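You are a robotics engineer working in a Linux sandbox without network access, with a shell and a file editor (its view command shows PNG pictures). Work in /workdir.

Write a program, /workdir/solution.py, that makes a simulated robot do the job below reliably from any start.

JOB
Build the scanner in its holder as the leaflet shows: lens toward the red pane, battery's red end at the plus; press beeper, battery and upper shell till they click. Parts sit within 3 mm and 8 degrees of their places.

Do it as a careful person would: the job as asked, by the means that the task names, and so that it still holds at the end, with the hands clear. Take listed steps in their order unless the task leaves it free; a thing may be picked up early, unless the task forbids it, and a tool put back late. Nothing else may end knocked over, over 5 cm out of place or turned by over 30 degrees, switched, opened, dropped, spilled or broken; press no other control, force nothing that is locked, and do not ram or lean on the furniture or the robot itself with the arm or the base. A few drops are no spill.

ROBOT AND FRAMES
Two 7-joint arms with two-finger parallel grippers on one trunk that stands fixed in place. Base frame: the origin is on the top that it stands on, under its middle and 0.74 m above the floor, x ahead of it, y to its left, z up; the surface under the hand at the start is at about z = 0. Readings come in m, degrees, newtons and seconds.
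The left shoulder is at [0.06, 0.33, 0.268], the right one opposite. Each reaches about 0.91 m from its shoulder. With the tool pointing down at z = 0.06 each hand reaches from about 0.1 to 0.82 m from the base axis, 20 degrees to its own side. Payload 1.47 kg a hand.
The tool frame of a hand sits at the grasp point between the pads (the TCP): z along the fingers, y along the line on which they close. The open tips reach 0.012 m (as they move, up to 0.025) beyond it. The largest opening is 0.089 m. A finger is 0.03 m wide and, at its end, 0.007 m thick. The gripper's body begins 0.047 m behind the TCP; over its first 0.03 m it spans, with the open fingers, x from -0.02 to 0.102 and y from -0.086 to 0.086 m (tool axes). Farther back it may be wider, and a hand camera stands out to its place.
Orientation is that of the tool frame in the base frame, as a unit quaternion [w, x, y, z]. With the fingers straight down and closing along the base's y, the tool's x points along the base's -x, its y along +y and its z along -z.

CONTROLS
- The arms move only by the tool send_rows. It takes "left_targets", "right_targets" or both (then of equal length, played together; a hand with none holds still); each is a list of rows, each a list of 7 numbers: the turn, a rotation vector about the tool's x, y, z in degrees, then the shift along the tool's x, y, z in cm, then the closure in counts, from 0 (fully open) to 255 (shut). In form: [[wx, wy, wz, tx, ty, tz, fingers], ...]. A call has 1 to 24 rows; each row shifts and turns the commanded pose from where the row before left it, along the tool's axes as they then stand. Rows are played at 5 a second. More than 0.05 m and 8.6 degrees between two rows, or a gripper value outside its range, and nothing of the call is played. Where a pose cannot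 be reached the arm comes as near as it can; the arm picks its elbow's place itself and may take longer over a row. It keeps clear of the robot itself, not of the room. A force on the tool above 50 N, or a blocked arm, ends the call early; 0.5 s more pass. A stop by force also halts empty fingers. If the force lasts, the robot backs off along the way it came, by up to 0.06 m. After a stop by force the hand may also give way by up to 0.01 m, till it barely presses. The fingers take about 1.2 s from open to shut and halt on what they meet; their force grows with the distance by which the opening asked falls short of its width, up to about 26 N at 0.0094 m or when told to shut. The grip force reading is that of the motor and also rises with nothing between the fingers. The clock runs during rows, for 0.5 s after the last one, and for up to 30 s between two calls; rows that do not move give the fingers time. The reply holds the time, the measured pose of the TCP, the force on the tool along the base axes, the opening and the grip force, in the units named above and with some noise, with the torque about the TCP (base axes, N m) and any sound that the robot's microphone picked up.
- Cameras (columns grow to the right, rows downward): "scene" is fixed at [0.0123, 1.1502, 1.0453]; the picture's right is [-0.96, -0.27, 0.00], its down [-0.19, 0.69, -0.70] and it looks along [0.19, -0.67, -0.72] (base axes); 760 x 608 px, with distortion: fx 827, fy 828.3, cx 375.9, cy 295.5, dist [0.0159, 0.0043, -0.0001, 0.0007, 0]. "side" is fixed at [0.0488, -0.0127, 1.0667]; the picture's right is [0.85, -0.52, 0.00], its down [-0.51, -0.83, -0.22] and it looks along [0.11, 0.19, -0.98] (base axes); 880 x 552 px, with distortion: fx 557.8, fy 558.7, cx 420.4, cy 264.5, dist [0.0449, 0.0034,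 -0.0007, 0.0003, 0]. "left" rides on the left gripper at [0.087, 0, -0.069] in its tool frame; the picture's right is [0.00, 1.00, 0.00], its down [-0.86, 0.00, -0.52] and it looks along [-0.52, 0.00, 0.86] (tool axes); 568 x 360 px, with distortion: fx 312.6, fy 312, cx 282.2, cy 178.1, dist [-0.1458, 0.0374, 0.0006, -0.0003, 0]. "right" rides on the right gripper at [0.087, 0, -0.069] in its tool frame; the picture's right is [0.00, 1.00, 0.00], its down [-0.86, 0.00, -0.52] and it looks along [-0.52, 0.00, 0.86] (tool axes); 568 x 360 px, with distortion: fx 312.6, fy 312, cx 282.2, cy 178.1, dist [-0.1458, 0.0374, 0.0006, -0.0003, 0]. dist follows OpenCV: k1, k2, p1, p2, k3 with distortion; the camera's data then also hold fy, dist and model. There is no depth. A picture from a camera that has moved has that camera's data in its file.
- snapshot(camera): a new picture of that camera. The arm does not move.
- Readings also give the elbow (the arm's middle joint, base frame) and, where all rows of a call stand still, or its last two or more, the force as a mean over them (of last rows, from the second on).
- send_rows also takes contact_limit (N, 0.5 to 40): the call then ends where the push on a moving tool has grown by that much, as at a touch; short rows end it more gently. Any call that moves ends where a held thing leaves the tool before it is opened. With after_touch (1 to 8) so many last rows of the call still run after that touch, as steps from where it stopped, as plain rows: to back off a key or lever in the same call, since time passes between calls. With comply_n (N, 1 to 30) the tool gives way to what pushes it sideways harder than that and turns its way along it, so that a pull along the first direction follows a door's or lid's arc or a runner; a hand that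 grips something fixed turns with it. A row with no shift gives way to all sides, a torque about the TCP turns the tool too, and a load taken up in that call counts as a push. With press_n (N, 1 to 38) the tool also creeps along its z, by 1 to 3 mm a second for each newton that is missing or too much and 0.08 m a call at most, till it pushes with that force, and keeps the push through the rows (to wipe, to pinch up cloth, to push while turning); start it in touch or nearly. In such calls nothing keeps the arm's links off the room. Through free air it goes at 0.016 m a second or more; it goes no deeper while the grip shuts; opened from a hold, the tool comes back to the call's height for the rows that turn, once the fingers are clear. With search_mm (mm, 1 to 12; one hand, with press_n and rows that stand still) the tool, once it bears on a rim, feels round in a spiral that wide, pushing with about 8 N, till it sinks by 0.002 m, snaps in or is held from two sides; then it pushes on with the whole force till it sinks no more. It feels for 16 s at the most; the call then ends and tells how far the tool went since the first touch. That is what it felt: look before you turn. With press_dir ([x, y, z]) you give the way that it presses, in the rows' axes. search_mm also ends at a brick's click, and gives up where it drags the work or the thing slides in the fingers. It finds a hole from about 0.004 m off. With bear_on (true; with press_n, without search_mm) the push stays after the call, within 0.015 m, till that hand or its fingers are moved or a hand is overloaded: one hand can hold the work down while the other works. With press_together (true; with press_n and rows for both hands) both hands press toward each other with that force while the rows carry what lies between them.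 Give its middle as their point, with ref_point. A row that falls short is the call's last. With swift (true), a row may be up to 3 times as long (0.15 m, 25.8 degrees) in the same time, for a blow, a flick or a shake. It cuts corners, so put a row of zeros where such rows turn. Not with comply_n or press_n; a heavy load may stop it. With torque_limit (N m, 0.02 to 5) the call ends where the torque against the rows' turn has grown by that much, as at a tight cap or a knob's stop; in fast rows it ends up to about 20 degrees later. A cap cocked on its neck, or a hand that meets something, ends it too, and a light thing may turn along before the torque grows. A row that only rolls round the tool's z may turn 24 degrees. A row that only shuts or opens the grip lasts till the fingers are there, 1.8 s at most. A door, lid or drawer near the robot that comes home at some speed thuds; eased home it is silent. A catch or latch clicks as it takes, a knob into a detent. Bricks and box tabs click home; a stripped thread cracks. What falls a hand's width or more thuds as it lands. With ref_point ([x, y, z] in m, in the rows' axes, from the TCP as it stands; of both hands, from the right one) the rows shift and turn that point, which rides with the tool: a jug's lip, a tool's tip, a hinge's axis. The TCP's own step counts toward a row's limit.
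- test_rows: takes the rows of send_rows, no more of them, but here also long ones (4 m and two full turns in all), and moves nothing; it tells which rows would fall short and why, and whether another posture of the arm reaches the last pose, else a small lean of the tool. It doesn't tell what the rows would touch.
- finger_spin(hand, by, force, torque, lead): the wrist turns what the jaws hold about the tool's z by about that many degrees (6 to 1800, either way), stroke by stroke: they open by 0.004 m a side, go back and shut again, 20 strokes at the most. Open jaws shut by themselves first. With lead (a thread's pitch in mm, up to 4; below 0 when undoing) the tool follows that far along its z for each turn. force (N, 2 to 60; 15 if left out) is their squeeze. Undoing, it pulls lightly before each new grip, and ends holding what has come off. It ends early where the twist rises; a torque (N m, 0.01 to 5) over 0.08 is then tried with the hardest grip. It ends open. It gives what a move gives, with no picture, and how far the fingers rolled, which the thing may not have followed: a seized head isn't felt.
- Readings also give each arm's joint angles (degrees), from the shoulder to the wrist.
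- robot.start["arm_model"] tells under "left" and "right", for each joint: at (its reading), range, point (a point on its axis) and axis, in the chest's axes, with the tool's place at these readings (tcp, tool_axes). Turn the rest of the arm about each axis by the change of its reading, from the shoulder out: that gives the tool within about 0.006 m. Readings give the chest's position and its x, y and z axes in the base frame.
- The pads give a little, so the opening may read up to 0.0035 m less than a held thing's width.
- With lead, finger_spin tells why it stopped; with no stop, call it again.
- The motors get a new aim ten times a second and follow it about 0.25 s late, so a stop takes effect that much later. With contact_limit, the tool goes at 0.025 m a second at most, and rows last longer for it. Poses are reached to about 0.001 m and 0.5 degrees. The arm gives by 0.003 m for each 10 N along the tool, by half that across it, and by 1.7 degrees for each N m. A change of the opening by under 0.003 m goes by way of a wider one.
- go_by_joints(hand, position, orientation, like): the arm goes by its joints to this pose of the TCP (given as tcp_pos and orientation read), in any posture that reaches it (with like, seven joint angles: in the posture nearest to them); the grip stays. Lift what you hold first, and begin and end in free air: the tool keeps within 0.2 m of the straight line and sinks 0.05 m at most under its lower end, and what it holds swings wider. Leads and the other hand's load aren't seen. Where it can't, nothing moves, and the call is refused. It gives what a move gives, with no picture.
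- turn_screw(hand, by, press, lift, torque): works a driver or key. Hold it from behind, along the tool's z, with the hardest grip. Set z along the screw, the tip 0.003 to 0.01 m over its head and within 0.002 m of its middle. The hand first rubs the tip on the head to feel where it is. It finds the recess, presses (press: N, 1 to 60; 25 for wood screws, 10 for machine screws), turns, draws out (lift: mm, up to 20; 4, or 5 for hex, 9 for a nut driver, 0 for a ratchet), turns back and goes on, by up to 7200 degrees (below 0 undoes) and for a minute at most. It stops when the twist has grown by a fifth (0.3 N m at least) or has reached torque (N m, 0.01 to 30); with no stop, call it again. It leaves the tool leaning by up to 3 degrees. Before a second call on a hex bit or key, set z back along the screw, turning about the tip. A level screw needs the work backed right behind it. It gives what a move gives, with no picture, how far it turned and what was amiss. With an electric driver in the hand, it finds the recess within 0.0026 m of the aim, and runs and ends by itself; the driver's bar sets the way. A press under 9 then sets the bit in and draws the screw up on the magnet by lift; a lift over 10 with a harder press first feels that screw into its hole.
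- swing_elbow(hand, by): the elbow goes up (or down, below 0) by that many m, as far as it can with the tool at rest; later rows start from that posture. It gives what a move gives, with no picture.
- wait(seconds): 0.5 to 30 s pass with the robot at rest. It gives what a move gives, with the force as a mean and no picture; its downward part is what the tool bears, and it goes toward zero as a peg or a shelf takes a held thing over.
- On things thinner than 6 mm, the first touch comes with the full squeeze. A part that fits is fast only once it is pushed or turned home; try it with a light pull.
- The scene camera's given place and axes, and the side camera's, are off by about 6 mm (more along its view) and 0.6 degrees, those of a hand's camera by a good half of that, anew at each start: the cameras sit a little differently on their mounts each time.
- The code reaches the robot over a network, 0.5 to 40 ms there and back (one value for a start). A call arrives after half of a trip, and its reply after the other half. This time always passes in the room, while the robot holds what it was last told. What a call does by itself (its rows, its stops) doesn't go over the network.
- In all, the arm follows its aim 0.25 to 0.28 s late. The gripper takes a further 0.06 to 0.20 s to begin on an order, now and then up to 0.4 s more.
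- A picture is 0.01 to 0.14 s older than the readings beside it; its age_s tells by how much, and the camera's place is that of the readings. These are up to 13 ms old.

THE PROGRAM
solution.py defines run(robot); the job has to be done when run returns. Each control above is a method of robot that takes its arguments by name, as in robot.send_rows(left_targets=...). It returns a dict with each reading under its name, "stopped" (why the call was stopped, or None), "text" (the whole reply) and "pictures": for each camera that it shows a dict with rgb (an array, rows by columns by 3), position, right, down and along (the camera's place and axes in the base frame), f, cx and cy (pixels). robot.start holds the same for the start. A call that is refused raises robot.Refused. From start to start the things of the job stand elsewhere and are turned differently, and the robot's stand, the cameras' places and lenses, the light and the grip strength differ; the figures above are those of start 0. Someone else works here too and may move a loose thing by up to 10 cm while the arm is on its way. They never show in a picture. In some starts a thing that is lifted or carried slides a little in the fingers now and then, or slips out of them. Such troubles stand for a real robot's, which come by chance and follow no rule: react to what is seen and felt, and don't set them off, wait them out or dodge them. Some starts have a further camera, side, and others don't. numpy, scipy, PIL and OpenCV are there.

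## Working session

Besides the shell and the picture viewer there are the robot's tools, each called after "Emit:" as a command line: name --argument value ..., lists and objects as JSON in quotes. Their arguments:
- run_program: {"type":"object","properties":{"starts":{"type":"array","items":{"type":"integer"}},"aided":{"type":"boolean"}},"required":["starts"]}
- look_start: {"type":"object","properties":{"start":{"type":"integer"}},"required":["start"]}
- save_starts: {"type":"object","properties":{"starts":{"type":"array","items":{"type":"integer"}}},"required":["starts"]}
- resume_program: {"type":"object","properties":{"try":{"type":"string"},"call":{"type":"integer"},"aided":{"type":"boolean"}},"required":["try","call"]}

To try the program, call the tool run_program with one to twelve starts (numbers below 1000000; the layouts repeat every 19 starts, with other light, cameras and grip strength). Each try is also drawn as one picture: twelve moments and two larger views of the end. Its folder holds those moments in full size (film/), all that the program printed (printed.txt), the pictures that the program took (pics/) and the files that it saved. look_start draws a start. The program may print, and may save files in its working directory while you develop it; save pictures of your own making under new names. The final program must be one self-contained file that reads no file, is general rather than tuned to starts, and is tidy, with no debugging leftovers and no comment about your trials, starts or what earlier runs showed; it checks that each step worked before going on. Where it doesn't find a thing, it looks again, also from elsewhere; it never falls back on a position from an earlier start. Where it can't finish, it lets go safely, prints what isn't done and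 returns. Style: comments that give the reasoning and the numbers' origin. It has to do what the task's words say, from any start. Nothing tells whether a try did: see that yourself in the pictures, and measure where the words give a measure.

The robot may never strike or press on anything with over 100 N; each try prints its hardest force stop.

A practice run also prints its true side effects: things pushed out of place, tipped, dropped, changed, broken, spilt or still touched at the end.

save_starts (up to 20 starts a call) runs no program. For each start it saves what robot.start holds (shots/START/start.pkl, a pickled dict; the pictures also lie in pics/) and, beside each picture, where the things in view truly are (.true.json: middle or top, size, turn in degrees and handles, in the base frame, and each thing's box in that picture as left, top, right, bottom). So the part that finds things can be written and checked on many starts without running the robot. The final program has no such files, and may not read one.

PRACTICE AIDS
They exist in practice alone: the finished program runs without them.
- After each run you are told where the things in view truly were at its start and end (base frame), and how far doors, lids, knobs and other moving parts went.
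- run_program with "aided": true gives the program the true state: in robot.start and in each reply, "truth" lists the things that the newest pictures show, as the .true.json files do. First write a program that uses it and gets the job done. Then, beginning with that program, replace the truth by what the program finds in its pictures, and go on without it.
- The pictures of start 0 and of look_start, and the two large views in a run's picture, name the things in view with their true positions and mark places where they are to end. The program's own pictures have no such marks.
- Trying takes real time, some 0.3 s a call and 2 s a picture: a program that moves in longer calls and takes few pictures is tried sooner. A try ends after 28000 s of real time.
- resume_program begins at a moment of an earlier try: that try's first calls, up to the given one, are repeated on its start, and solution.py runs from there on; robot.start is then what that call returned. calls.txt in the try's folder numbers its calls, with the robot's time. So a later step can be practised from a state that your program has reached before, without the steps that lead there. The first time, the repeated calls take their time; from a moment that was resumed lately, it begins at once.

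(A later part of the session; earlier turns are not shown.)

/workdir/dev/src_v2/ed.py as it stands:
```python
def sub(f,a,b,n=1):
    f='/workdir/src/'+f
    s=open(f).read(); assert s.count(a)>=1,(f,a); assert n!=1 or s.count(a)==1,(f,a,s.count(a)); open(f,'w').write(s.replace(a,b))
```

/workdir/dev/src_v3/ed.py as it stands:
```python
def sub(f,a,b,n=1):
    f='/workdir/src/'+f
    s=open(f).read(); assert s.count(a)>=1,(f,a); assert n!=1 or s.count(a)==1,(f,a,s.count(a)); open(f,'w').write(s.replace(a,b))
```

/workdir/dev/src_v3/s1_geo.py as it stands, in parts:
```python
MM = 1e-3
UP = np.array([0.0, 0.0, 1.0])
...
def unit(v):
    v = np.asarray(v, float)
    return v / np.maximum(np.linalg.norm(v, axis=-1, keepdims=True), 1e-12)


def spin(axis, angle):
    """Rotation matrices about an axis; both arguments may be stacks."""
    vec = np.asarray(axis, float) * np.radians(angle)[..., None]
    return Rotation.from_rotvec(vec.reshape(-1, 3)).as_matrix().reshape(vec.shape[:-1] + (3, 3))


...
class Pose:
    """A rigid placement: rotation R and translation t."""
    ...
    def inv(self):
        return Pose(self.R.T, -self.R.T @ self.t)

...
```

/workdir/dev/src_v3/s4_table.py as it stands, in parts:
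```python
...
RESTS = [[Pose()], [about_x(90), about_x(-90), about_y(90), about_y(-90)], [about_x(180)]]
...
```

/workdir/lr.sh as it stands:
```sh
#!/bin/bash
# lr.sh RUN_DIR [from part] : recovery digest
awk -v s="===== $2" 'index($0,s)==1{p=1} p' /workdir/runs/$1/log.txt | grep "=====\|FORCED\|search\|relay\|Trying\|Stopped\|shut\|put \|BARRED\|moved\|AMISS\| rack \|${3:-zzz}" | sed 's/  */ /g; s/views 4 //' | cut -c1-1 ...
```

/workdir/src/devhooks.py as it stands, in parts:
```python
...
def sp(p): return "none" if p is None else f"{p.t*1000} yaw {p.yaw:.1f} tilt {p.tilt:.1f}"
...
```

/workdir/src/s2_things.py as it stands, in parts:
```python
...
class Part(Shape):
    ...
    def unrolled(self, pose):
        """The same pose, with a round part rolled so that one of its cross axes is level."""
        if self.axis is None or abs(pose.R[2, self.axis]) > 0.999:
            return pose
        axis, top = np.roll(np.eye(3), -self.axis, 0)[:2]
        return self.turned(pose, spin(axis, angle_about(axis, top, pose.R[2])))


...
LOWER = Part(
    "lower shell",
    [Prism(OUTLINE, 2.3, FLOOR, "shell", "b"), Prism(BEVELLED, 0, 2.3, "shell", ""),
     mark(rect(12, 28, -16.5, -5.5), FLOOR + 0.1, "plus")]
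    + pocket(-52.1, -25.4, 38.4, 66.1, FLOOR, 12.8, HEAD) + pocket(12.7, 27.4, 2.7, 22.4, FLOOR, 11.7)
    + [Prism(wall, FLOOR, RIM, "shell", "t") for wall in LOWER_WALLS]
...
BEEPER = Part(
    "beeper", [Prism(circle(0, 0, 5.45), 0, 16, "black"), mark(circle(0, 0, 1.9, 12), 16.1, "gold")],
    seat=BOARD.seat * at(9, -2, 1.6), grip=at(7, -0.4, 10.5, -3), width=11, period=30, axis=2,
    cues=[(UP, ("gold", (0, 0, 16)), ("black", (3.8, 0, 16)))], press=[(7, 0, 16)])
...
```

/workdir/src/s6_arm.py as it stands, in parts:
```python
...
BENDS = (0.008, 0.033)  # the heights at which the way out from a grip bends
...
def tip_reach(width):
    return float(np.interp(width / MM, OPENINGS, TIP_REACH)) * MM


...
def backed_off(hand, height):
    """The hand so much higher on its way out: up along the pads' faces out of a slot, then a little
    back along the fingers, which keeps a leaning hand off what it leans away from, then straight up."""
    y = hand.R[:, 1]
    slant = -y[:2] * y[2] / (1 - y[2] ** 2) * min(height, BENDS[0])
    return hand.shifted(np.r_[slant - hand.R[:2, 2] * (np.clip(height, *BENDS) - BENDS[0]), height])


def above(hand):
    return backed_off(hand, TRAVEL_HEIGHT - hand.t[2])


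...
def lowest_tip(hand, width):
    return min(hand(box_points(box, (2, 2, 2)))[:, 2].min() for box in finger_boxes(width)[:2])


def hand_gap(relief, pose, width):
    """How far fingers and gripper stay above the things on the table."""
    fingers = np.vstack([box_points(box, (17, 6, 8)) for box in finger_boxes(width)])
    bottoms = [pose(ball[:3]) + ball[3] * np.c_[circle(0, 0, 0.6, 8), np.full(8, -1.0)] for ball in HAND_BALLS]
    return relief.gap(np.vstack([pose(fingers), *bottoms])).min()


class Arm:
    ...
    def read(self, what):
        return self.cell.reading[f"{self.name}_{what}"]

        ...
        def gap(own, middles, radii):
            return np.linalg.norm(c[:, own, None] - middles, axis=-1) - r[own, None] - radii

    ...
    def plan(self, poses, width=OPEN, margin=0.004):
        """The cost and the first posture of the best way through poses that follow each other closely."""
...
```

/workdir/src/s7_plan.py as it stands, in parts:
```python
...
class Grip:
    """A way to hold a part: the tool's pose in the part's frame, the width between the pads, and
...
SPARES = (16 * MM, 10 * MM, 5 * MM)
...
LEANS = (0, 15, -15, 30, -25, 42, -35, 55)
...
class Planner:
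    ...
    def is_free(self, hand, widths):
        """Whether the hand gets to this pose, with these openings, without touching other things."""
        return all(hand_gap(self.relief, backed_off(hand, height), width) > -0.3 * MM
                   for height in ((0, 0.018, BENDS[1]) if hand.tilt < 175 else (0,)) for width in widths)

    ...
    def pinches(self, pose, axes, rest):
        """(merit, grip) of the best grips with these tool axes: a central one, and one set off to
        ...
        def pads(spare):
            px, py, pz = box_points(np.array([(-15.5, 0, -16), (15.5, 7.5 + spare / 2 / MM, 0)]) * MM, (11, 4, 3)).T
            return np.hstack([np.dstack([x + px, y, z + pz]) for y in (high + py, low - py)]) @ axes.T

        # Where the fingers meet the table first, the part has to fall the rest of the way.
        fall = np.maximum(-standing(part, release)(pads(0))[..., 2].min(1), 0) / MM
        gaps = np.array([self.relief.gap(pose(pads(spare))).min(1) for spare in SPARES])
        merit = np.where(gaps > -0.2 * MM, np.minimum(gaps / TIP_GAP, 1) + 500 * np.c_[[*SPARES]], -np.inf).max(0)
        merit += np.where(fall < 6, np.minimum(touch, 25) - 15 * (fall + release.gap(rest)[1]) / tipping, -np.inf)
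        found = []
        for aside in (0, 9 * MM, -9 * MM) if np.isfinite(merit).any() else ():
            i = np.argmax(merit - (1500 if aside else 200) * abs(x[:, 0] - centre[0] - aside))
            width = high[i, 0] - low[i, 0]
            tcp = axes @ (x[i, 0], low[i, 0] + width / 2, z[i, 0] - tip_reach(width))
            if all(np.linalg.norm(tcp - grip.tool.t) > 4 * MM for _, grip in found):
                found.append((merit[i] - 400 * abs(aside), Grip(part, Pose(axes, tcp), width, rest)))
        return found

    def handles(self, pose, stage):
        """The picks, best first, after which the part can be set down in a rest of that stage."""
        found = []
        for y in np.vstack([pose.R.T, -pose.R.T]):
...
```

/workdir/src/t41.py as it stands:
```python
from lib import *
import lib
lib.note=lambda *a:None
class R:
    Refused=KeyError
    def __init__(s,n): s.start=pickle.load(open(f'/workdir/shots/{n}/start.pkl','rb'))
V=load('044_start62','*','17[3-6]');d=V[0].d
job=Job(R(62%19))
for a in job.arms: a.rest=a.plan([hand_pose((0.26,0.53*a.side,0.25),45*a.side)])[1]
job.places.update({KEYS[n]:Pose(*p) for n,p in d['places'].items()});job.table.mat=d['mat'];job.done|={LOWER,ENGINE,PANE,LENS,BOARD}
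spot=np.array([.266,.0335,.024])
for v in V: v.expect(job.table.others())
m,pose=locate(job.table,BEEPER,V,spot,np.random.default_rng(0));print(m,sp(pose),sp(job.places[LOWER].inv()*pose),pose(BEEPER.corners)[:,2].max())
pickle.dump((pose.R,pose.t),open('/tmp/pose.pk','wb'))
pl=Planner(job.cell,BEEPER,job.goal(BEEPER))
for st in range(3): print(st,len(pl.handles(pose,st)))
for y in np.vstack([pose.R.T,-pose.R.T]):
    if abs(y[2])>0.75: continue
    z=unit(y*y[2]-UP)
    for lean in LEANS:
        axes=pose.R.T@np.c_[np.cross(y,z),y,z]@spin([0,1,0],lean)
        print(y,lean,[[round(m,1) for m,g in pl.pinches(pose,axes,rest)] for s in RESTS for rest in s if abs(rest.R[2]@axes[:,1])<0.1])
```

```bash
cd /workdir/src; python3 - <<'E'
s=open('t41.py').read()
a=s.index('for v in V');b=s.index('pl=Planner')
s=s[:a]+'''z=unit(np.array([1.2,5.8,5.5]));x=unit(np.cross(UP,z));pose=BEEPER.unrolled(Pose(np.c_[x,np.cross(z,x),z],np.array([264.18,25.92,21.09])*MM))
print(sp(job.places[LOWER].inv()*pose),pose(BEEPER.corners)[:,2].max(),job.places[LOWER].inv()(pose(BEEPER.middle)))
'''+s[b:]
open('t41.py','w').write(s)
E
python3 t41.py 2>&1 | grep -v '\[\[\], \[\], \[\], \[\]\]'
```

```text
[23.72  8.86  9.09] yaw -11.7 tilt 47.1 0.03597110392313693 [0.02 0.01 0.01]
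0 0
1 0
2 0
[-0.14 -0.67  0.73] -25 [[np.float64(9.0)], [], [], []]
[-0.14 -0.67  0.73] -35 [[np.float64(11.1)], [], [], []]
[-0.14 -0.67  0.73] 55 [[np.float64(10.7)], [], [], []]
[ 0.98 -0.2   0.  ] 0 [[np.float64(21.5)], [], [], []]
[ 0.98 -0.2   0.  ] 15 [[np.float64(27.9)], [], [np.float64(11.1)], []]
[ 0.98 -0.2   0.  ] -15 [[np.float64(14.3)], [], [np.float64(9.0), np.float64(1.8)], []]
[ 0.98 -0.2   0.  ] 30 [[], [], [np.float64(30.7)], []]
[ 0.98 -0.2   0.  ] -25 [[np.float64(21.1)], [], [], []]
[ 0.98 -0.2   0.  ] 42 [[], [], [np.float64(31.8)], []]
[ 0.98 -0.2   0.  ] -35 [[np.float64(26.0)], [], [], []]
[ 0.98 -0.2   0.  ] 55 [[], [], [np.float64(32.4)], []]
[ 0.14  0.67 -0.73] 30 [[np.float64(8.7)], [np.float64(0.6)], [], []]
[ 0.14  0.67 -0.73] 42 [[np.float64(12.6)], [], [], []]
[-0.98  0.2  -0.  ] 0 [[np.float64(16.2)], [], [], []]
[-0.98  0.2  -0.  ] 15 [[np.float64(14.3)], [], [np.float64(14.4), np.float64(6.7)], []]
[-0.98  0.2  -0.  ] -15 [[], [], [np.float64(11.1)], []]
[-0.98  0.2  -0.  ] 30 [[np.float64(22.6)], [], [np.float64(17.8)], []]
[-0.98  0.2  -0.  ] -25 [[], [], [np.float64(29.5)], []]
[-0.98  0.2  -0.  ] 42 [[np.float64(29.6)], [], [], []]
[-0.98  0.2  -0.  ] -35 [[], [], [np.float64(30.3)], []]
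[-0.98  0.2  -0.  ] 55 [[np.float64(31.2)], [], [], []]
```

```bash
cd /workdir/src; python3 - <<'E'
s=open('t41.py').read()
a=s.index('for st in range')
s=s[:a]+'''for y in np.vstack([pose.R.T,-pose.R.T]):
    if abs(y[2])>0.65: continue
    z=unit(y*y[2]-UP)
    for lean in LEANS:
        axes=pose.R.T@np.c_[np.cross(y,z),y,z]@spin([0,1,0],lean)
        for s in RESTS:
          for rest in s:
            if abs(rest.R[2]@axes[:,1])<0.1:
              for m,g in pl.pinches(pose,axes,rest):
                hand=pose*g.tool
                print(y,lean,round(m,1),round(g.width*1000,1),'tips',round(lowest_tip(hand,g.width)*1000,1),[np.round([hand_gap(pl.relief,backed_off(hand,h),g.width+sp_)*1000 for h in (0,.018,.033)],1) for sp_ in (0,.005)],[round(a.plan([above(hand)]+[backed_off(hand,h) for h in (*BENDS[::-1],0)],g.width+.005)[0],1) for a in job.arms])
'''
open('t41.py','w').write(s)
E
python3 t41.py 2>&1 | cut -c1-220
```

```text
[23.72  8.86  9.09] yaw -11.7 tilt 47.1 0.03597110392313693 [0.02 0.01 0.01]
[ 0.98 -0.2   0.  ] 0 21.5 10.9 tips 28.9 [array([-3.6, 14.4, 29.4]), array([-3.8, 14.2, 29.2])] [np.float64(0.1), np.float64(0.5)]
[ 0.98 -0.2   0.  ] 15 27.9 10.9 tips 25.7 [array([-6.8, 11.2, 26.2]), array([-7., 11., 26.])] [np.float64(0.6), np.float64(1.2)]
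[ 0.98 -0.2   0.  ] 15 11.1 10.9 tips 29.4 [array([-3.1, 14.9, 29.9]), array([-3.2, 14.8, 29.8])] [np.float64(0.7), np.float64(1.2)]
[ 0.98 -0.2   0.  ] -15 14.3 10.9 tips 28.9 [array([-1.1, 17.4, 33.3]), array([-1.3, 17.2, 33.1])] [np.float64(0.3), np.float64(0.0)]
[ 0.98 -0.2   0.  ] -15 9.0 10.9 tips 29.2 [array([-1.8, 16.7, 33.2]), array([-1.9, 17.1, 33.1])] [np.float64(0.3), np.float64(0.0)]
[ 0.98 -0.2   0.  ] -15 1.8 10.9 tips 28.5 [array([-0.5, 17.9, 32.9]), array([-0.6, 17.7, 32.7])] [np.float64(0.3), np.float64(0.0)]
[ 0.98 -0.2   0.  ] 30 30.7 10.9 tips 24.9 [array([-7.6, 10.4, 25.4]), array([-2.1, 10.3, 25.3])] [np.float64(0.4), np.float64(1.5)]
[ 0.98 -0.2   0.  ] -25 21.1 10.9 tips 27.1 [array([-2.9, 16.5, 31.5]), array([-3.1, 16.4, 31.4])] [np.float64(0.3), np.float64(0.0)]
[ 0.98 -0.2   0.  ] 42 31.8 10.9 tips 25.0 [array([-2.7, 10.5, 29.4]), array([-2.9, 10.4, 29.2])] [np.float64(0.4), np.float64(1.2)]
[ 0.98 -0.2   0.  ] -35 26.0 10.9 tips 25.4 [array([-3.7, 14.8, 29.8]), array([-3.9, 14.7, 29.7])] [np.float64(1.0), np.float64(0.0)]
[ 0.98 -0.2   0.  ] 55 32.4 10.9 tips 24.1 [array([-4.7,  9.6, 28.5]), array([-4.8,  9.5, 28.4])] [np.float64(0.4), np.float64(1.0)]
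[-0.98  0.2  -0.  ] 0 16.2 10.9 tips 28.9 [array([-3.6, 14.4, 29.4]), array([-3.8, 14.2, 29.2])] [np.float64(0.2), np.float64(1.0)]
[-0.98  0.2  -0.  ] 15 14.3 10.9 tips 28.9 [array([-1.1, 17.4, 33.3]), array([-1.3, 17.2, 33.1])] [np.float64(0.3), np.float64(0.9)]
[-0.98  0.2  -0.  ] 15 14.4 10.9 tips 29.2 [array([-1.8, 16.7, 33.2]), array([-1.9, 17.1, 33.1])] [np.float64(0.3), np.float64(0.9)]
[-0.98  0.2  -0.  ] 15 6.7 10.9 tips 28.5 [array([-0.5, 17.9, 32.9]), array([-0.6, 17.7, 32.7])] [np.float64(0.3), np.float64(0.8)]
[-0.98  0.2  -0.  ] -15 11.1 10.9 tips 29.4 [array([-3.1, 14.9, 29.9]), array([-3.2, 14.8, 29.8])] [np.float64(0.7), np.float64(1.3)]
[-0.98  0.2  -0.  ] 30 22.6 10.9 tips 26.5 [array([-3.1, 15.9, 30.9]), array([-3.2, 15.8, 30.8])] [np.float64(0.6), np.float64(0.7)]
[-0.98  0.2  -0.  ] 30 17.8 10.9 tips 26.5 [array([-3.1, 15.9, 30.9]), array([-3.2, 15.8, 30.8])] [np.float64(0.6), np.float64(0.7)]
[-0.98  0.2  -0.  ] -25 29.5 10.9 tips 25.1 [array([-7.4, 10.6, 26.4]), array([-7.6, 10.4, 26.2])] [np.float64(0.1), np.float64(1.6)]
[-0.98  0.2  -0.  ] 42 29.6 10.9 tips 24.2 [array([-5.7, 13.6, 28.6]), array([-5.9, 13.4, 28.4])] [np.float64(1.5), np.float64(0.6)]
[-0.98  0.2  -0.  ] -35 30.3 10.9 tips 23.8 [array([-3.4,  9.3, 25.4]), array([-3.6,  9.2, 25.3])] [np.float64(0.0), np.float64(1.5)]
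[-0.98  0.2  -0.  ] 55 31.2 10.9 tips 25.3 [array([-7.2, 14.7, 29.7]), array([-7.3, 14.6, 29.6])] [np.float64(1.3), np.float64(0.6)]
```

```bash
cd /workdir/src; cp -r /workdir/src /workdir/dev/src_v4; cat > /tmp/e.py <<'E'
from ed import sub
sub('s7_plan.py','''0)]) * MM, (11, 4, 3)).T''','''0)]) * MM, (17, 6, 3)).T''')
sub('s7_plan.py','''        found = []
        for aside in (0, 9 * MM, -9 * MM) if np.isfinite(merit).any() else ():
            i = np.argmax(merit - (1500 if aside else 200) * abs(x[:, 0] - centre[0] - aside))
            width = high[i, 0] - low[i, 0]
            tcp = axes @ (x[i, 0], low[i, 0] + width / 2, z[i, 0] - tip_reach(width))
            if all(np.linalg.norm(tcp - grip.tool.t) > 4 * MM for _, grip in found):
                found.append((merit[i] - 400 * abs(aside), Grip(part, Pose(axes, tcp), width, rest)))
        return found
''','''        found = []
        for aside in (0, 9 * MM, -9 * MM):
            order = np.argsort((1500 if aside else 200) * abs(x[:, 0] - centre[0] - aside) - merit)
            for i in order[:min(np.isfinite(merit).sum(), 60):2]:
                width = high[i, 0] - low[i, 0]
                tool = Pose(axes, axes @ (x[i, 0], low[i, 0] + width / 2, z[i, 0] - tip_reach(width)))
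                if self.is_free(pose * tool, (width, width + SPARES[-1])):
                    if all(tool.gap(grip.tool)[0] > 4 * MM for _, grip in found):
                        found.append((merit[i] - 400 * abs(aside), Grip(part, tool, width, rest)))
                    break
        return found
''')
E
python3 - < /tmp/e.py && time python3 t41.py 2>&1 | cut -c1-220
```

```text
[23.72  8.86  9.09] yaw -11.7 tilt 47.1 0.03597110392313693 [0.02 0.01 0.01]
[ 0.98 -0.2   0.  ] 0 17.9 10.9 tips 28.9 [array([ 0.3, 18.3, 33.3]), array([ 0.1, 18.1, 33.1])] [np.float64(0.1), np.float64(0.3)]
[ 0.98 -0.2   0.  ] 15 20.3 10.9 tips 26.9 [array([ 0.3, 12.4, 27.4]), array([ 0.1, 12.2, 27.2])] [np.float64(0.8), np.float64(1.2)]
[ 0.98 -0.2   0.  ] 30 19.2 10.9 tips 28.2 [array([ 1.3, 13.7, 28.7]), array([ 1.1, 13.6, 28.6])] [np.float64(0.4), np.float64(1.5)]
[ 0.98 -0.2   0.  ] -25 11.9 10.9 tips 30.3 [array([ 0.3, 19.7, 34.7]), array([ 0.1, 19.6, 34.6])] [np.float64(0.3), np.float64(0.0)]
[ 0.98 -0.2   0.  ] 42 18.6 10.9 tips 27.9 [array([ 0.2, 13.4, 31. ]), array([ 0.1, 13.3, 30.9])] [np.float64(0.4), np.float64(1.1)]
[ 0.98 -0.2   0.  ] -35 13.4 10.9 tips 29.7 [array([ 0.6, 19.1, 34.1]), array([ 0.4, 19. , 34. ])] [np.float64(0.5), np.float64(0.0)]
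[ 0.98 -0.2   0.  ] 55 13.8 10.9 tips 29.1 [array([ 0.3, 14.6, 33.5]), array([ 0.2, 14.5, 33.4])] [np.float64(0.4), np.float64(1.0)]
[-0.98  0.2  -0.  ] 0 12.6 10.9 tips 28.9 [array([ 0.3, 18.3, 33.3]), array([ 0.1, 18.1, 33.1])] [np.float64(0.1), np.float64(1.0)]
[-0.98  0.2  -0.  ] 30 13.3 10.9 tips 29.1 [array([ 0.5, 18.5, 33.5]), array([ 0.3, 18.4, 33.4])] [np.float64(0.4), np.float64(0.7)]
[-0.98  0.2  -0.  ] 30 8.5 10.9 tips 29.1 [array([ 0.5, 18.5, 33.5]), array([ 0.3, 18.4, 33.4])] [np.float64(0.4), np.float64(0.7)]
[-0.98  0.2  -0.  ] -25 21.9 10.9 tips 27.1 [array([ 0.4, 12.6, 27.6]), array([ 0.3, 12.4, 27.4])] [np.float64(0.2), np.float64(1.7)]
[-0.98  0.2  -0.  ] 42 17.4 10.9 tips 27.3 [array([-0. , 16.7, 33. ]), array([-0.2, 16.5, 31.5])] [np.float64(1.0), np.float64(0.6)]
[-0.98  0.2  -0.  ] -35 20.7 10.9 tips 27.4 [array([ 0.1, 12.9, 27.9]), array([-0. , 12.7, 27.7])] [np.float64(0.0), np.float64(1.5)]
[-0.98  0.2  -0.  ] 55 18.4 10.9 tips 24.8 [array([-0.1, 14.2, 33.6]), array([-0.2, 14.1, 29.1])] [np.float64(1.0), np.float64(0.6)]
[-0.98  0.2  -0.  ] 55 11.4 10.9 tips 29.1 [array([ 1.3, 18.5, 37.9]), array([ 1.2, 18.4, 33.4])] [np.float64(1.0), np.float64(0.6)]
real	0m7.036s
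user	0m6.385s
sys	0m0.832s
```

```bash
cd /workdir/src; cat s3_vis.py
```

```text
# -------------------------------------------------------------------------------------------------
# Seeing

# Each colour's log(R/G), log(B/G) and log brightness less the mat's, then their spreads. Taking
# them against the mat in the same picture cancels the camera's cast and exposure. Glossy things
# have a further entry for when they glare, and the pane one for when it lies flat and is lit fully.
COLOURS = {
    "yellow": (0.43, -0.95, 0.25, 0.12, 0.3, 0.5), "orange": (0.78, -0.6, -0.15, 0.17, 0.3, 0.6),
    "white": (0.23, 0.0, 0.3, 0.09, 0.06, 0.5), "label": (0.26, 0.03, 0.45, 0.08, 0.06, 0.3),
    "steel": (0.25, 0.02, 0.35, 0.09, 0.07, 0.45), "paper": (0.26, -0.02, 0.4, 0.06, 0.05, 0.4),
    "wood": (0.37, -0.23, 0.0, 0.08, 0.09, 0.45), "blue": (-0.25, 0.5, -0.05, 0.25, 0.15, 0.5),
    "red": (1.1, 0.0, -0.35, 0.4, 0.2, 0.5), "plus": (0.8, 0.02, -0.15, 0.22, 0.12, 0.5),
    "ruby": [(1.0, -0.2, -0.75, 0.25, 0.2, 0.5), (0.75, 0.06, -0.05, 0.25, 0.08, 0.35),
             (1.8, -0.03, -0.7, 0.4, 0.12, 0.45)],
    "lime": (-0.1, -0.48, -0.2, 0.18, 0.17, 0.6),
    "green": [(-0.3, -0.33, -0.5, 0.28, 0.13, 0.45), (0.1, -0.13, -0.05, 0.08, 0.05, 0.35)],
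    "black": [(0.12, 0.02, -1.35, 0.18, 0.13, 0.5), (0.27, 0.06, -0.85, 0.07, 0.05, 0.25)],
    "shell": (0.23, 0.08, -0.7, 0.09, 0.06, 0.45), "glass": (-0.3, 0.46, -1.0, 0.25, 0.15, 0.6),
    "metal": (0.18, 0.03, 0.0, 0.13, 0.07, 0.8), "tin": (0.26, 0.0, 0.1, 0.08, 0.07, 0.7),
    "gold": [(0.44, -0.6, 0.0, 0.12, 0.13, 0.7), (0.55, -1.0, -0.4, 0.13, 0.25, 0.6)]}
# The teal mat has a log(R/G) of -0.24 to -0.38, by the camera's cast. Seeking it from beyond that
# keeps grey things, which are 0.25 higher, from being taken for it where they fill the picture.
MAT_CHROMA = (-0.42, -0.05)


def bell(differences, spreads):
    return np.exp(-0.5 * ((differences / np.float32(spreads)) ** 2).sum(-1))


class Mount:
    """The correction of a hand camera's given place and axes, in the camera's own frame."""

    def __init__(self):
        self.fix = Pose()


class View:
    """One picture, with its camera's geometry; free marks the pixels that the robot does not cover."""

    def __init__(self, picture, mount):
        self.rgb, self.mount = np.asarray(picture["rgb"]), mount
        axes = np.array([picture["right"], picture["down"], picture["along"]], float).T
        self.given = Pose(Rotation.from_matrix(axes).as_matrix(), picture["position"])
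        self.focal = np.array([picture["f"], picture.get("fy", picture["f"])], float)
        self.centre = np.array([picture["cx"], picture["cy"]], float)
        self.dist = np.array(picture.get("dist", np.zeros(5)), float)
        self.free = np.ones(self.rgb.shape[:2], bool)
        self.image = cv2.GaussianBlur(self.rgb.astype(np.float32), (0, 0), 0.6)
        self.hand = self.posture = self.hues = self.plain = None
        self.maps = {}

    @property
    def pose(self):
        return self.given * self.mount.fix

    def from_hand(self):
        """The same picture with the tool frame in place of the base frame."""
        view = copy.copy(self)
        view.given = self.hand.inv() * self.given
        return view

    def project(self, points):
        q = self.pose.inv()(points)
        depth = np.maximum(q[..., 2], 1e-3)
        x, y = np.clip(q[..., 0] / depth, -2, 2), np.clip(q[..., 1] / depth, -2, 2)
        k1, k2, p1, p2, k3 = self.dist
        r = x * x + y * y
        g = 1 + r * (k1 + r * (k2 + r * k3))
        return self.centre + self.focal * np.stack([x * g + 2 * p1 * x * y + p2 * (r + 2 * x * x),
                                                    y * g + p1 * (r + 2 * y * y) + 2 * p2 * x * y], -1)

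    def pixel_size(self, point):
        return np.linalg.norm(point - self.pose.t) / self.focal[0]

    def shows(self, points, border=4):
        u, v = np.moveaxis(np.round(self.project(points)).astype(int), -1, 0)
        h, w = self.free.shape
        ok = (u >= border) & (u < w - border) & (v >= border) & (v < h - border)
        return ok & self.free[np.clip(v, 0, h - 1), np.clip(u, 0, w - 1)]

    def is_hidden(self, points, things):
        hidden = np.zeros(len(points), bool)
        for shape, pose in things:
            eye, rays = pose.inv()(self.pose.t), (points - self.pose.t) @ pose.R
            for solid in shape.solids:
                hidden[~hidden] = solid.hit(eye, rays[~hidden]) < 1
        return hidden

    def outline(self, corners):
        """The pixels of a convex body, and two more all round."""
        hull = cv2.convexHull(np.round(self.project(corners)).astype(np.int32))
        mask = cv2.fillConvexPoly(np.zeros(self.free.shape, np.uint8), hull, 1)
        return cv2.polylines(mask, [hull], True, 1, 4) > 0

    def cover(self, corners):
        self.free &= ~self.outline(corners)

    def cover_ball(self, middle, radius):
        toward = np.subtract(middle, self.pose.t)
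        distance = np.linalg.norm(toward)
        if toward @ self.pose.R[:, 2] > 0.3 * distance and distance > 1.2 * radius:
            across = unit(np.cross(toward, self.pose.R[:, 0]))
            rim = apply(spin(unit(toward), np.arange(0.0, 360, 20)), across)
            self.cover(middle + rim * radius / np.sqrt(1 - (radius / distance) ** 2))

    def measure_mat(self):
        """Express all pixels against the mat. plain rates how much each is like the mat around it."""
        if self.hues is not None:
            return
        r, g, b = np.moveaxis(np.log(self.image + 6), -1, 0)
        hues = np.dstack([r - g, b - g, np.log(self.image.mean(2) + 6)])
        mat = np.r_[MAT_CHROMA, 4.6]
        for width in (0.1, 0.07, 0.07):
            weight = bell(hues - mat, (width, width, 1)) * self.free + 1e-9
            mat = np.average(hues.reshape(-1, 3), 0, weight.ravel())
        self.hues = (hues - mat).astype(np.float32)
        # Sheen and shade change the mat slowly across the picture.
        weight = weight.astype(np.float32)[..., None]
        local = cv2.blur(self.hues * weight, (61, 61)) / (cv2.blur(weight, (61, 61))[..., None] + 0.02)
        self.plain = bell(self.hues - local, (0.08, 0.06, 0.45))

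    def is_mat(self, points):
        """Which of a grid of points show the mat's hue."""
        self.measure_mat()
        hues = cv2.remap(self.hues, np.float32(self.project(points)), None, cv2.INTER_LINEAR)
        return self.shows(points) & (hues[..., 0] < 0.1) & (abs(hues[..., 1]) < 0.1)

    def resemblance(self, colour):
        self.measure_mat()
        return sum(bell(self.hues - c[:3], c[3:]) for c in np.atleast_2d(np.float32(COLOURS[colour])))

    def expect(self, things):
        """Count the known things as plain too, fully so where the picture has their colour."""
        masks = {}
        for shape, pose in things:
            for prism in shape.prisms:
                if (self.pose.inv()(pose(prism.corners))[:, 2] > 0).any():
                    masks[prism.colour] = masks.get(prism.colour, False) | self.outline(pose(prism.corners))
        self.measure_mat()
        self.maps = {}
        for colour, mask in masks.items():
            self.plain = np.maximum(self.plain, mask * (np.maximum(self.resemblance(colour), 0.3) if colour else 1))

    def compare(self, before, spot):
        """Count as plain what looks as it did, give or take a pixel, in an earlier picture from here."""
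        points = spot + np.c_[circle(0, 0, 0.06, 8), np.zeros(8)]
        shift = cv2.findHomography(before.project(points), self.project(points))[0]
        self.measure_mat()
        before.measure_mat()
        old = cv2.warpPerspective(before.hues, shift, self.free.shape[::-1], borderMode=cv2.BORDER_REPLICATE)
        self.plain = np.max([bell(self.hues - np.roll(old, (du, dv), (0, 1)), (0.07, 0.07, 0.12))
                             for du in (-1, 0, 1) for dv in (-1, 0, 1)], 0)

    def likeness(self, colours, points):
        """For each colour, from 0 to 1, how much a grid of points looks like it rather than plain."""
        where, seen = self.project(points).astype(np.float32), self.shows(points, 1)
        for name in set(colours) - set(self.maps):
            like = self.resemblance(name)
            self.maps[name] = np.float32(like / (like + self.plain + 0.03))
        return {name: np.where(seen, cv2.remap(self.maps[name], where, None, cv2.INTER_LINEAR), np.float32(UNSEEN))
                for name in colours}

    def marks(self, part, pose, others):
        """0.6 for each of a part's marks that shows where this pose puts it, -0.4 for each that is missing.

        A mark is taken against the ground beside it, since mirroring faces may have any brightness.
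        """
        self.measure_mat()
        total = 0.0
        for normal, *patches in part.cues:
            points = pose(np.array([point for _, point in patches]) * MM)
            facing = pose.R @ normal @ unit(self.pose.t - points[0])
            if facing > 0.2 and self.shows(points).all() and not self.is_hidden(points, others).any():
                seen = np.subtract(*cv2.remap(self.hues, np.float32([self.project(points)]), None, cv2.INTER_LINEAR)[0])
                step = np.subtract(*(np.atleast_2d(COLOURS[colour])[0, :3] for colour, _ in patches))
                weighed = step * (1, 1, 0.12)  # brightness varies three times as much as hue
                total += min(2 * facing, 1) * (np.clip(2 * seen @ weighed / (step @ weighed), 0, 1) - 0.4)
        return total

    def edge_lines(self, points, along):
        """Where edge points fall in the picture, and the unit normals of their edges there."""
        uv = self.project(points)
        tangent = unit(self.project(points + 0.2 * MM * along) - uv)
        return uv, np.c_[-tangent[:, 1], tangent[:, 0]]

    def find_edges(self, uv, normal, reach):
        """Along each normal, the offset (px) of the best colour step within reach, and its contrast."""
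        steps = np.arange(-np.ceil(reach) - 1.5, np.ceil(reach) + 1.6, 0.5)
        profile = 0
        for side in (-1, 0, 1):
            where = (uv + side * normal[:, ::-1] * (1, -1))[:, None] + steps[:, None] * normal[:, None]
            profile = profile + cv2.remap(self.image, where.astype(np.float32), None, cv2.INTER_CUBIC,
                                          borderMode=cv2.BORDER_REPLICATE) / 3
        slope = np.linalg.norm(profile[:, 2:] - profile[:, :-2], axis=2)
        left, mid, right = slope[:, :-2], slope[:, 1:-1], slope[:, 2:]
        offsets = steps[2:-2]
        merit = np.where((mid >= left) & (mid > right), mid * np.exp(-(offsets / reach) ** 2), 0)
        rows, best = np.arange(len(uv)), merit.argmax(1)
        a, b, c = left[rows, best], mid[rows, best], right[rows, best]
        offset = offsets[best] + 0.25 * np.clip((a - c) / np.minimum(a - 2 * b + c, -1e-6), -1, 1)
        # Steps count against the local brightness, since the dark shells have faint edges.
        contrast = b / (profile[rows, best + 2].mean(1) + 25) * (merit[rows, best] > 0)
        return offset, contrast


UNSEEN = 0.3  # the likeness of a hidden pixel: it speaks neither for a thing nor much against it
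FULL_CONTRAST = 0.12
# How far a pose may be off before a fit: mm along, then degrees about the base's axes.
FLAT = (20, 20, 1e-3, 1e-3, 1e-3, 20)


def refine(shape, pose, views, loose=FLAT, reaches=(4, 2.5, 1.5, 1.5), others=(), calibrate=False):
    """Fit a shape's edges to the views; returns the pose and the share of its edges that fit.

    Each round looks so many pixels far for edges. With calibrate the camera's mount is fitted too.
    """
    start, mount = pose, views[0].mount
    prior = np.r_[np.array(loose[:3]) * MM, np.radians(loose[3:])]
    prior = np.r_[prior, np.r_[5 * MM, 5 * MM, 8 * MM, np.radians([0.6] * 3)] if calibrate else [1e-9] * 6]
    share = 0.0
    for reach in reaches:
        found = []
        for view in views:
            keep = shape.visible(pose, view, others)
            if len(keep):
                uv, normal = view.edge_lines(pose(shape.points[keep]), shape.along[keep] @ pose.R.T)
                offset, contrast = view.find_edges(uv, normal, reach)
                found.append((view, shape.points[keep], uv + offset[:, None] * normal, normal,
                              np.clip(contrast / FULL_CONTRAST, 0, 1)))
        if not found:
            return pose, 0.0
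        for _ in range(3):
            J, miss, weight = [], [], []
            for view, local, target, normal, strength in found:
                P, cam = pose(local), view.pose
                uv = view.project(P)
                g = np.stack([dot(view.project(P + 1e-5 * e) - uv, normal) / 1e-5 for e in np.eye(3)], 1)
                J.append(np.c_[g, np.cross(P - pose.t, g), -g @ cam.R, -np.cross(P - cam.t, g) @ cam.R])
                miss.append(dot(target - uv, normal))
                weight.append(strength ** 2)
            J, miss, weight = np.vstack(J), np.concatenate(miss), np.concatenate(weight)
            share = float(np.mean(np.sqrt(weight) * np.exp(-(miss / 1.2) ** 2)))
            weight = weight / (1 + (miss / (0.35 * reach)) ** 2)
            off = np.r_[pose.t - start.t, Rotation.from_matrix(pose.R @ start.R.T).as_rotvec(),
                        mount.fix.t, Rotation.from_matrix(mount.fix.R).as_rotvec()]
            off[6:] *= calibrate
            A = J * prior
            step = prior * np.linalg.solve(A.T @ (A * weight[:, None]) + np.eye(12),
                                           A.T @ (weight * miss) - off / prior)
            pose = Pose(Rotation.from_rotvec(step[3:6]).as_matrix() @ pose.R, pose.t + step[:3])
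            if calibrate:
                mount.fix = mount.fix * Pose(Rotation.from_rotvec(step[9:]).as_matrix(), step[6:9])
    return pose, share


class Finder:
    """Finds one shape, lying one way up, by its colours and then by its edges."""

    def __init__(self, shape, rest=Pose()):
        self.shape = shape
        coloured = rest(np.vstack([p.corners for p in shape.prisms if p.colour]))
        low, high = coloured.min(0), coloured.max(0)
        self.rest = rest.shifted(-np.r_[(low + high)[:2] / 2, low[2]])
        self.size, self.height = np.linalg.norm((high - low)[:2]), high[2] - low[2]
        self.breadth = np.sqrt(np.sort(high - low)[1:].prod())
        self.pitch = max(self.size / 40, 0.8 * MM)

    def spots(self, view, region):
        """Places where a patch of the shape's size has its colours and the surroundings have not, and how clearly."""
        pitch = max(self.breadth / 8, 2 * MM)
        xy = grid(np.arange(*region[:2], pitch), np.arange(*region[2:], pitch))
        points = np.dstack([xy, np.full(xy.shape[:2], self.height / 2)])
        like = np.max(list(view.likeness(self.shape.colours, points).values()), 0)
        inner, outer = (cv2.GaussianBlur(like, (0, 0), k * self.breadth / pitch) for k in (0.3, 0.8))
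        peak = np.where(inner > UNSEEN + 0.02, inner - outer, 0)
        found = (peak >= cv2.dilate(peak, np.ones((7, 7)))) & (peak > 0.08)
        return points[found], peak[found]

    def match(self, view, spot, level, yaws, slack, pitch):
        """The best (score, spot, yaw) within slack of a spot. The score is the likeness of the shape's
        patches to their colours, less that of a halo round the shape."""
        half, play = int((0.55 * self.size + 0.6 * self.height) / pitch) + 4, int(slack / pitch) + 1
        steps = np.arange(-half - play, half + play + 1) * pitch
        points = np.dstack([spot + grid(steps, steps), np.full((len(steps),) * 2, level + self.height / 2)])
        maps = view.likeness(self.shape.colours, points)
        anything = np.max(list(maps.values()), 0)
        rays, best = points[play:-play, play:-play].reshape(-1, 3) - view.pose.t, (-np.inf, spot, 0.0)
        for yaw in yaws:
            pose = Pose.flat(*spot, level, yaw) * self.rest
            met, colour = self.shape.paint(pose.inv()(view.pose.t), rays @ pose.R)
            met, colour = met.reshape(2 * half + 1, -1), colour.reshape(2 * half + 1, -1)
            halo = np.float32((cv2.dilate(np.uint8(met), np.ones((7, 7))) > 0) & ~met)
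            score = -cv2.matchTemplate(anything, halo, cv2.TM_CCORR) / (halo.sum() + 1e-6)
            patches = {name: np.float32(colour == name) for name in maps}
            # Weighing by the root of the area lets small marks tell one end of a thing from the other.
            total = sum(np.sqrt(patch.sum()) for patch in patches.values())
            for name, patch in patches.items():
                score += cv2.matchTemplate(maps[name], patch, cv2.TM_CCORR) / (np.sqrt(patch.sum()) * total + 1e-6)
            _, top, _, cell = cv2.minMaxLoc(score)
            if top > best[0]:
                best = top, spot + (np.array(cell) - play) * pitch, yaw
        return best

    @staticmethod
    def rate(shape, pose, view):
        """The colour score of a shape in just this pose."""
        finder = Finder(shape, Pose(pose.R))
        *spot, level = pose.t - finder.rest.t
        return finder.match(view, np.array(spot), level, [0.0], 0, finder.pitch)[0]

    def examine(self, view, spot, level, others):
        """(colour score, edge share, pose) of the shape near a spot, standing on that level."""
        yaws = np.arange(0, 360, 15.0)
        score, spot, yaw = self.match(view, spot, level, yaws, 0.35 * self.size + 0.004, 1.6 * self.pitch)
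        for step in (6.0, 2.0) if score > 0.05 else ():
            yaws = yaw + np.array([-step, 0, step])
            score, spot, yaw = self.match(view, spot, level, yaws, 3 * self.pitch, self.pitch)
        pose = Pose.flat(*spot, level, yaw) * self.rest
        if score < 0.1:
            return score, 0.0, pose
        reach = np.clip(1.5 * self.pitch / view.pixel_size(pose.t), 2.5, 10)
        pose, share = refine(self.shape, pose, [view], FLAT, (reach, max(reach / 2, 2), 1.5), others)
        return score, share, pose
```

```bash
cd /workdir/src; /workdir/lr.sh 044_start61 "scan engine" | cut -c1-200 | head -30; grep -n -B8 "search scan engine at \[3" /workdir/runs/044_start61/log.txt | cut -c1-150 | head -40; cat t33.py
```

```text
===== scan engine call 80 clock 120.0 cpu 23
 shut 20.8 of 20.6 [-0.45 -1.09 -0.17] False
 FORCED DROP h share 0.94 lean 7 at [340. 67.7 125. ]
Trying again: the scan engine slipped out of the fingers.
 search scan engine at [318.23 -1.68 17.75] views 7 0.89 [317.11 1.6 22.8 ] yaw 16.9 tilt 90.0 <err [ 0.53 0.39 -0.45] yaw -171.1 tilt 90>
 search scan engine at [343.15 68.79 20. ] views 7 0.19 [368.73 61.35 38.62] yaw 82.5 tilt 109.9 <err [56.83 54.89 11.66] yaw -105.5 tilt 90>
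 search scan engine at [389.23 459.8 14.2 ] 0.34 [399.8 459.99 24.81] yaw -148.3 tilt 78.4 <err [103.43 467.04 3.79] yaw 23.7 tilt 90>
 stock rack 1.45 [ 310.99 -102.06 -0. ] yaw 86.6 tilt 0.0 <err [-0.01 -0.06 -0. ] yaw -179.4 tilt 0>
 search scan engine at [364.38 72.87 24.85] views 7 0.28 [370.19 50.22 44. ] yaw 139.1 tilt 153.9 <err [59.35 53.74 11.18] yaw -48.9 tilt 90>
 search scan engine at [ -47.4 -381.51 7.1 ] views 2 0.13 [ -53.26 -375.97 21.62] yaw -19.4 tilt 114.8 <err [-368.77 -376.87 -6.2 ] yaw 152.6 tilt 90>
Trying again: the scan engine was not found.
 search scan engine at [318.23 -1.68 17.75] views 7 0.74 [303.52 9.01 22.8 ] yaw 106.7 tilt 90.0 <err [ 0.7 0.42 -0.45] yaw -81.3 tilt 90>
 search scan engine at [343.15 68.79 20. ] views 7 0.22 [362.29 51.63 21.57] yaw -22.2 tilt 12.5 <err [55.49 51.41 9.37] yaw 149.8 tilt 90>
 search scan engine at [389.23 459.8 14.2 ] 0.31 [415.66 440.88 24.39] yaw -2.4 tilt 86.0 <err [102.86 451.57 2.01] yaw 169.6 tilt 90>
 stock rack 1.45 [ 311.59 -102.7 -0. ] yaw 86.6 tilt 0.0 <err [ 0.59 -0.7 -0. ] yaw -179.4 tilt 0>
 search scan engine at [364.38 72.87 24.85] views 7 0.25 [372.82 61.77 31.58] yaw 32.8 tilt 75.6 <err [63.27 53.63 11.14] yaw -155.2 tilt 90>
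 search scan engine at [ -47.4 -409.91 7.1 ] 0.17 [ -88.15 -394.12 -0.85] yaw -127.8 tilt 103.4 <err [-383.43 -391.89 -26.57] yaw 44.2 tilt 90>
 search scan engine at [ -47.4 -285.67 7.1 ] views 2 0.39 [ -30.15 -294.64 24.82] yaw 121.3 tilt 89.0 <err [-332.84 -282.1 2.18] yaw -66.7 tilt 90>
Trying again: the scan engine was not found.
 search scan engine at [318.23 -1.68 17.75] views 7 0.89 [317.16 1.62 22.8 ] yaw 16.7 tilt 90.0 <err [ 0.57 0.46 -0.45] yaw -171.3 tilt 90>
 search scan engine at [343.15 68.79 20. ] views 7 0.31 [366.68 64.49 34.09] yaw -101.8 tilt 90.6 <err [58.08 55.75 11.23] yaw 70.2 tilt 90>
 search scan engine at [392.78 456.25 14.2 ] 0.35 [415.68 455.87 30.47] yaw 39.4 tilt 110.7 <err [101.32 451.94 3.33] yaw -148.6 tilt 90>
 stock rack 1.44 [ 311.17 -101.79 -0. ] yaw 86.7 tilt 0.0 <err [ 0.17 0.21 -0. ] yaw -179.3 tilt 0>
 search scan engine at [-43.85 -76.22 7.1 ] views 2 0.34 [-33.65 -71.68 31.11] yaw -123.1 tilt 82.2 <err [-332.08 -61.72 9.37] yaw 48.9 tilt 90>
 search scan engine at [364.38 72.87 24.85] views 6 0.22 [357.21 48.18 45.14] yaw -164.0 tilt 130.4 <err [59.32 51.73 14.78] yaw 8.0 tilt 90>
 search scan engine at [ -47.4 -395.71 7.1 ] views 2 0.11 [ -58.94 -377.89 24.74] yaw -63.4 tilt 122.8 <err [-374. -377.8 -4.29] yaw 108.6 tilt 90>
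Stopped: the scan engine was not found.
73-      peaks [0.27 0.25 0.2  0.2  0.19 0.18]
74-      pic 35 call 114
75-      pic 36 call 116
76-      pic 37 call 118
77-      pic 38 call 120
78-      fit 36 0.63 0.89 [317.32   1.96  21.43] yaw 17.1 tilt 89.3
79-      fit 36 0.63 0.89 [317.32   1.96  21.43] yaw 17.1 tilt 89.3
80-      flat 0.87 [317.11   1.6   22.8 ] yaw 16.9 tilt 90.0
81:   search scan engine at [318.23  -1.68  17.75] views 7 0.89 [317.11   1.6   22.8 ] yaw 16.9 tilt 90.0 <err [ 0.53  0.39 -0.45] yaw -171.1 tilt 90>
82-      pic 39 call 122
83-      pic 40 call 124
84-      pic 41 call 126
85-      pic 42 call 128
86-      fit 36 0.50 0.19 [368.73  61.35  38.62] yaw 82.5 tilt 109.9
87-      fit 36 0.50 0.18 [368.73  61.33  38.59] yaw 82.4 tilt 109.8
88:   search scan engine at [343.15  68.79  20.  ] views 7 0.19 [368.73  61.35  38.62] yaw 82.5 tilt 109.9 <err [56.83 54.89 11.66] yaw -105.5 tilt 90
89-      pic 43 call 130
90-      pic 44 call 132
91-      pic 45 call 134
92-      pic 46 call 136
93-      fit 36 0.45 0.34 [399.8  459.99  24.81] yaw -148.3 tilt 78.4
94-      fit 36 0.45 0.34 [399.78 459.98  24.76] yaw -148.3 tilt 78.3
95:   search scan engine at [389.23 459.8   14.2 ] views 4 0.34 [399.8  459.99  24.81] yaw -148.3 tilt 78.4 <err [103.43 467.04   3.79] yaw 23.7 tilt 
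--
110-   stock beeper         1.37 [ 161.87 -201.04   -0.  ] yaw -16.9 tilt 0.0 <err [ 0.87 -0.04  0.05] yaw 5.1 tilt 0>
111-      peaks [0.27 0.18 0.17 0.17 0.16 0.16]
112-      pic 55 call 156
113-      pic 56 call 158
114-      pic 57 call 160
115-      pic 58 call 162
116-      fit 36 0.49 0.28 [370.19  50.22  44.  ] yaw 139.1 tilt 153.9
117-      fit 36 0.49 0.28 [370.28  50.22  43.87] yaw 140.0 tilt 154.0
118:   search scan engine at [364.38  72.87  24.85] views 7 0.28 [370.19  50.22  44.  ] yaw 139.1 tilt 153.9 <err [59.35 53.74 11.18] yaw -48.9 tilt 9
--
131-      peaks [0.27 0.26 0.2  0.2  0.19 0.18]
132-      pic 67 call 184
133-      pic 68 call 186
134-      pic 69 call 188
135-      pic 70 call 190
136-      fit 36 0.63 0.74 [303.63   9.14  21.72] yaw 106.7 tilt 90.4
from lib import *
import lib,re
cases=[]
for f in sorted(glob.glob('/workdir/runs/0[3-9]*/log.txt')):
    pics=[];run=f.split('/')[-2];seen=Counter()
    if run<'032': continue
    for l in open(f):
        if l.startswith('      pic'): pics.append(int(l.split()[1]))
        m=re.match(r'   search (.*) at \[(.*?)\] views (\d) (\S+) .*<err \[(.*)\] yaw (\S+) tilt (\d+)',l)
        if m and max(abs(float(x)) for x in m[5].split())<35:
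            key=(m[1],m[7]);seen[key]+=1
            if seen[key]<=4: cases.append((run,m[1],pics[-int(m[3]):],np.array([float(x) for x in m[2].split()])*MM,float(m[4])))
sel=sys.argv[1];verbose=len(sys.argv)>2
if not verbose: lib.note=lambda *a:None
def loadn(run,nums):
    return [v for n in nums for v in load(run,'*',f'{n:03d}')]
for i,(run,name,nums,spot,old) in enumerate(cases):
    if not eval(sel): continue
    part=next(p for p in PARTS if name==p.name);views=loadn(run,nums);d=views[-1].d;TRUTH.update(d['truth'])
    T=Table();T.places.update({KEYS[n]:Pose(*p) for n,p in d['places'].items() if KEYS[n] is not part});T.mat=d.get('mat',np.array([(-.09,-.63),(.73,.73)]))
    for v in views: v.expect(T.others())
    t0=time.time();m,pose=locate(T,part,views,spot,np.random.default_rng(i));t=TRUTH[NAMES[part]]
    e=np.linalg.norm(pose(part.middle)-t['centre'])*1000;dt=abs(pose.tilt-t['tilt'])
    if part in (PANE,LENS): dt=min(dt,abs(180-pose.tilt-t['tilt']))
    if part is BATTERY: dt=0
    dy=abs((pose.yaw-t['yaw']+part.period/2)%part.period-part.period/2) if t['tilt']<30 and part is not BEEPER else 0
    print(i,run[:3]+run[9:],name[-7:],nums[0],f'{old:.2f}>{m:.2f} e{e:.1f} t{dt:.0f} y{dy:.0f} {time.time()-t0:.0f}s','BAD' if e>2.5 or dt>5 or dy>5 else '',flush=True)
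```

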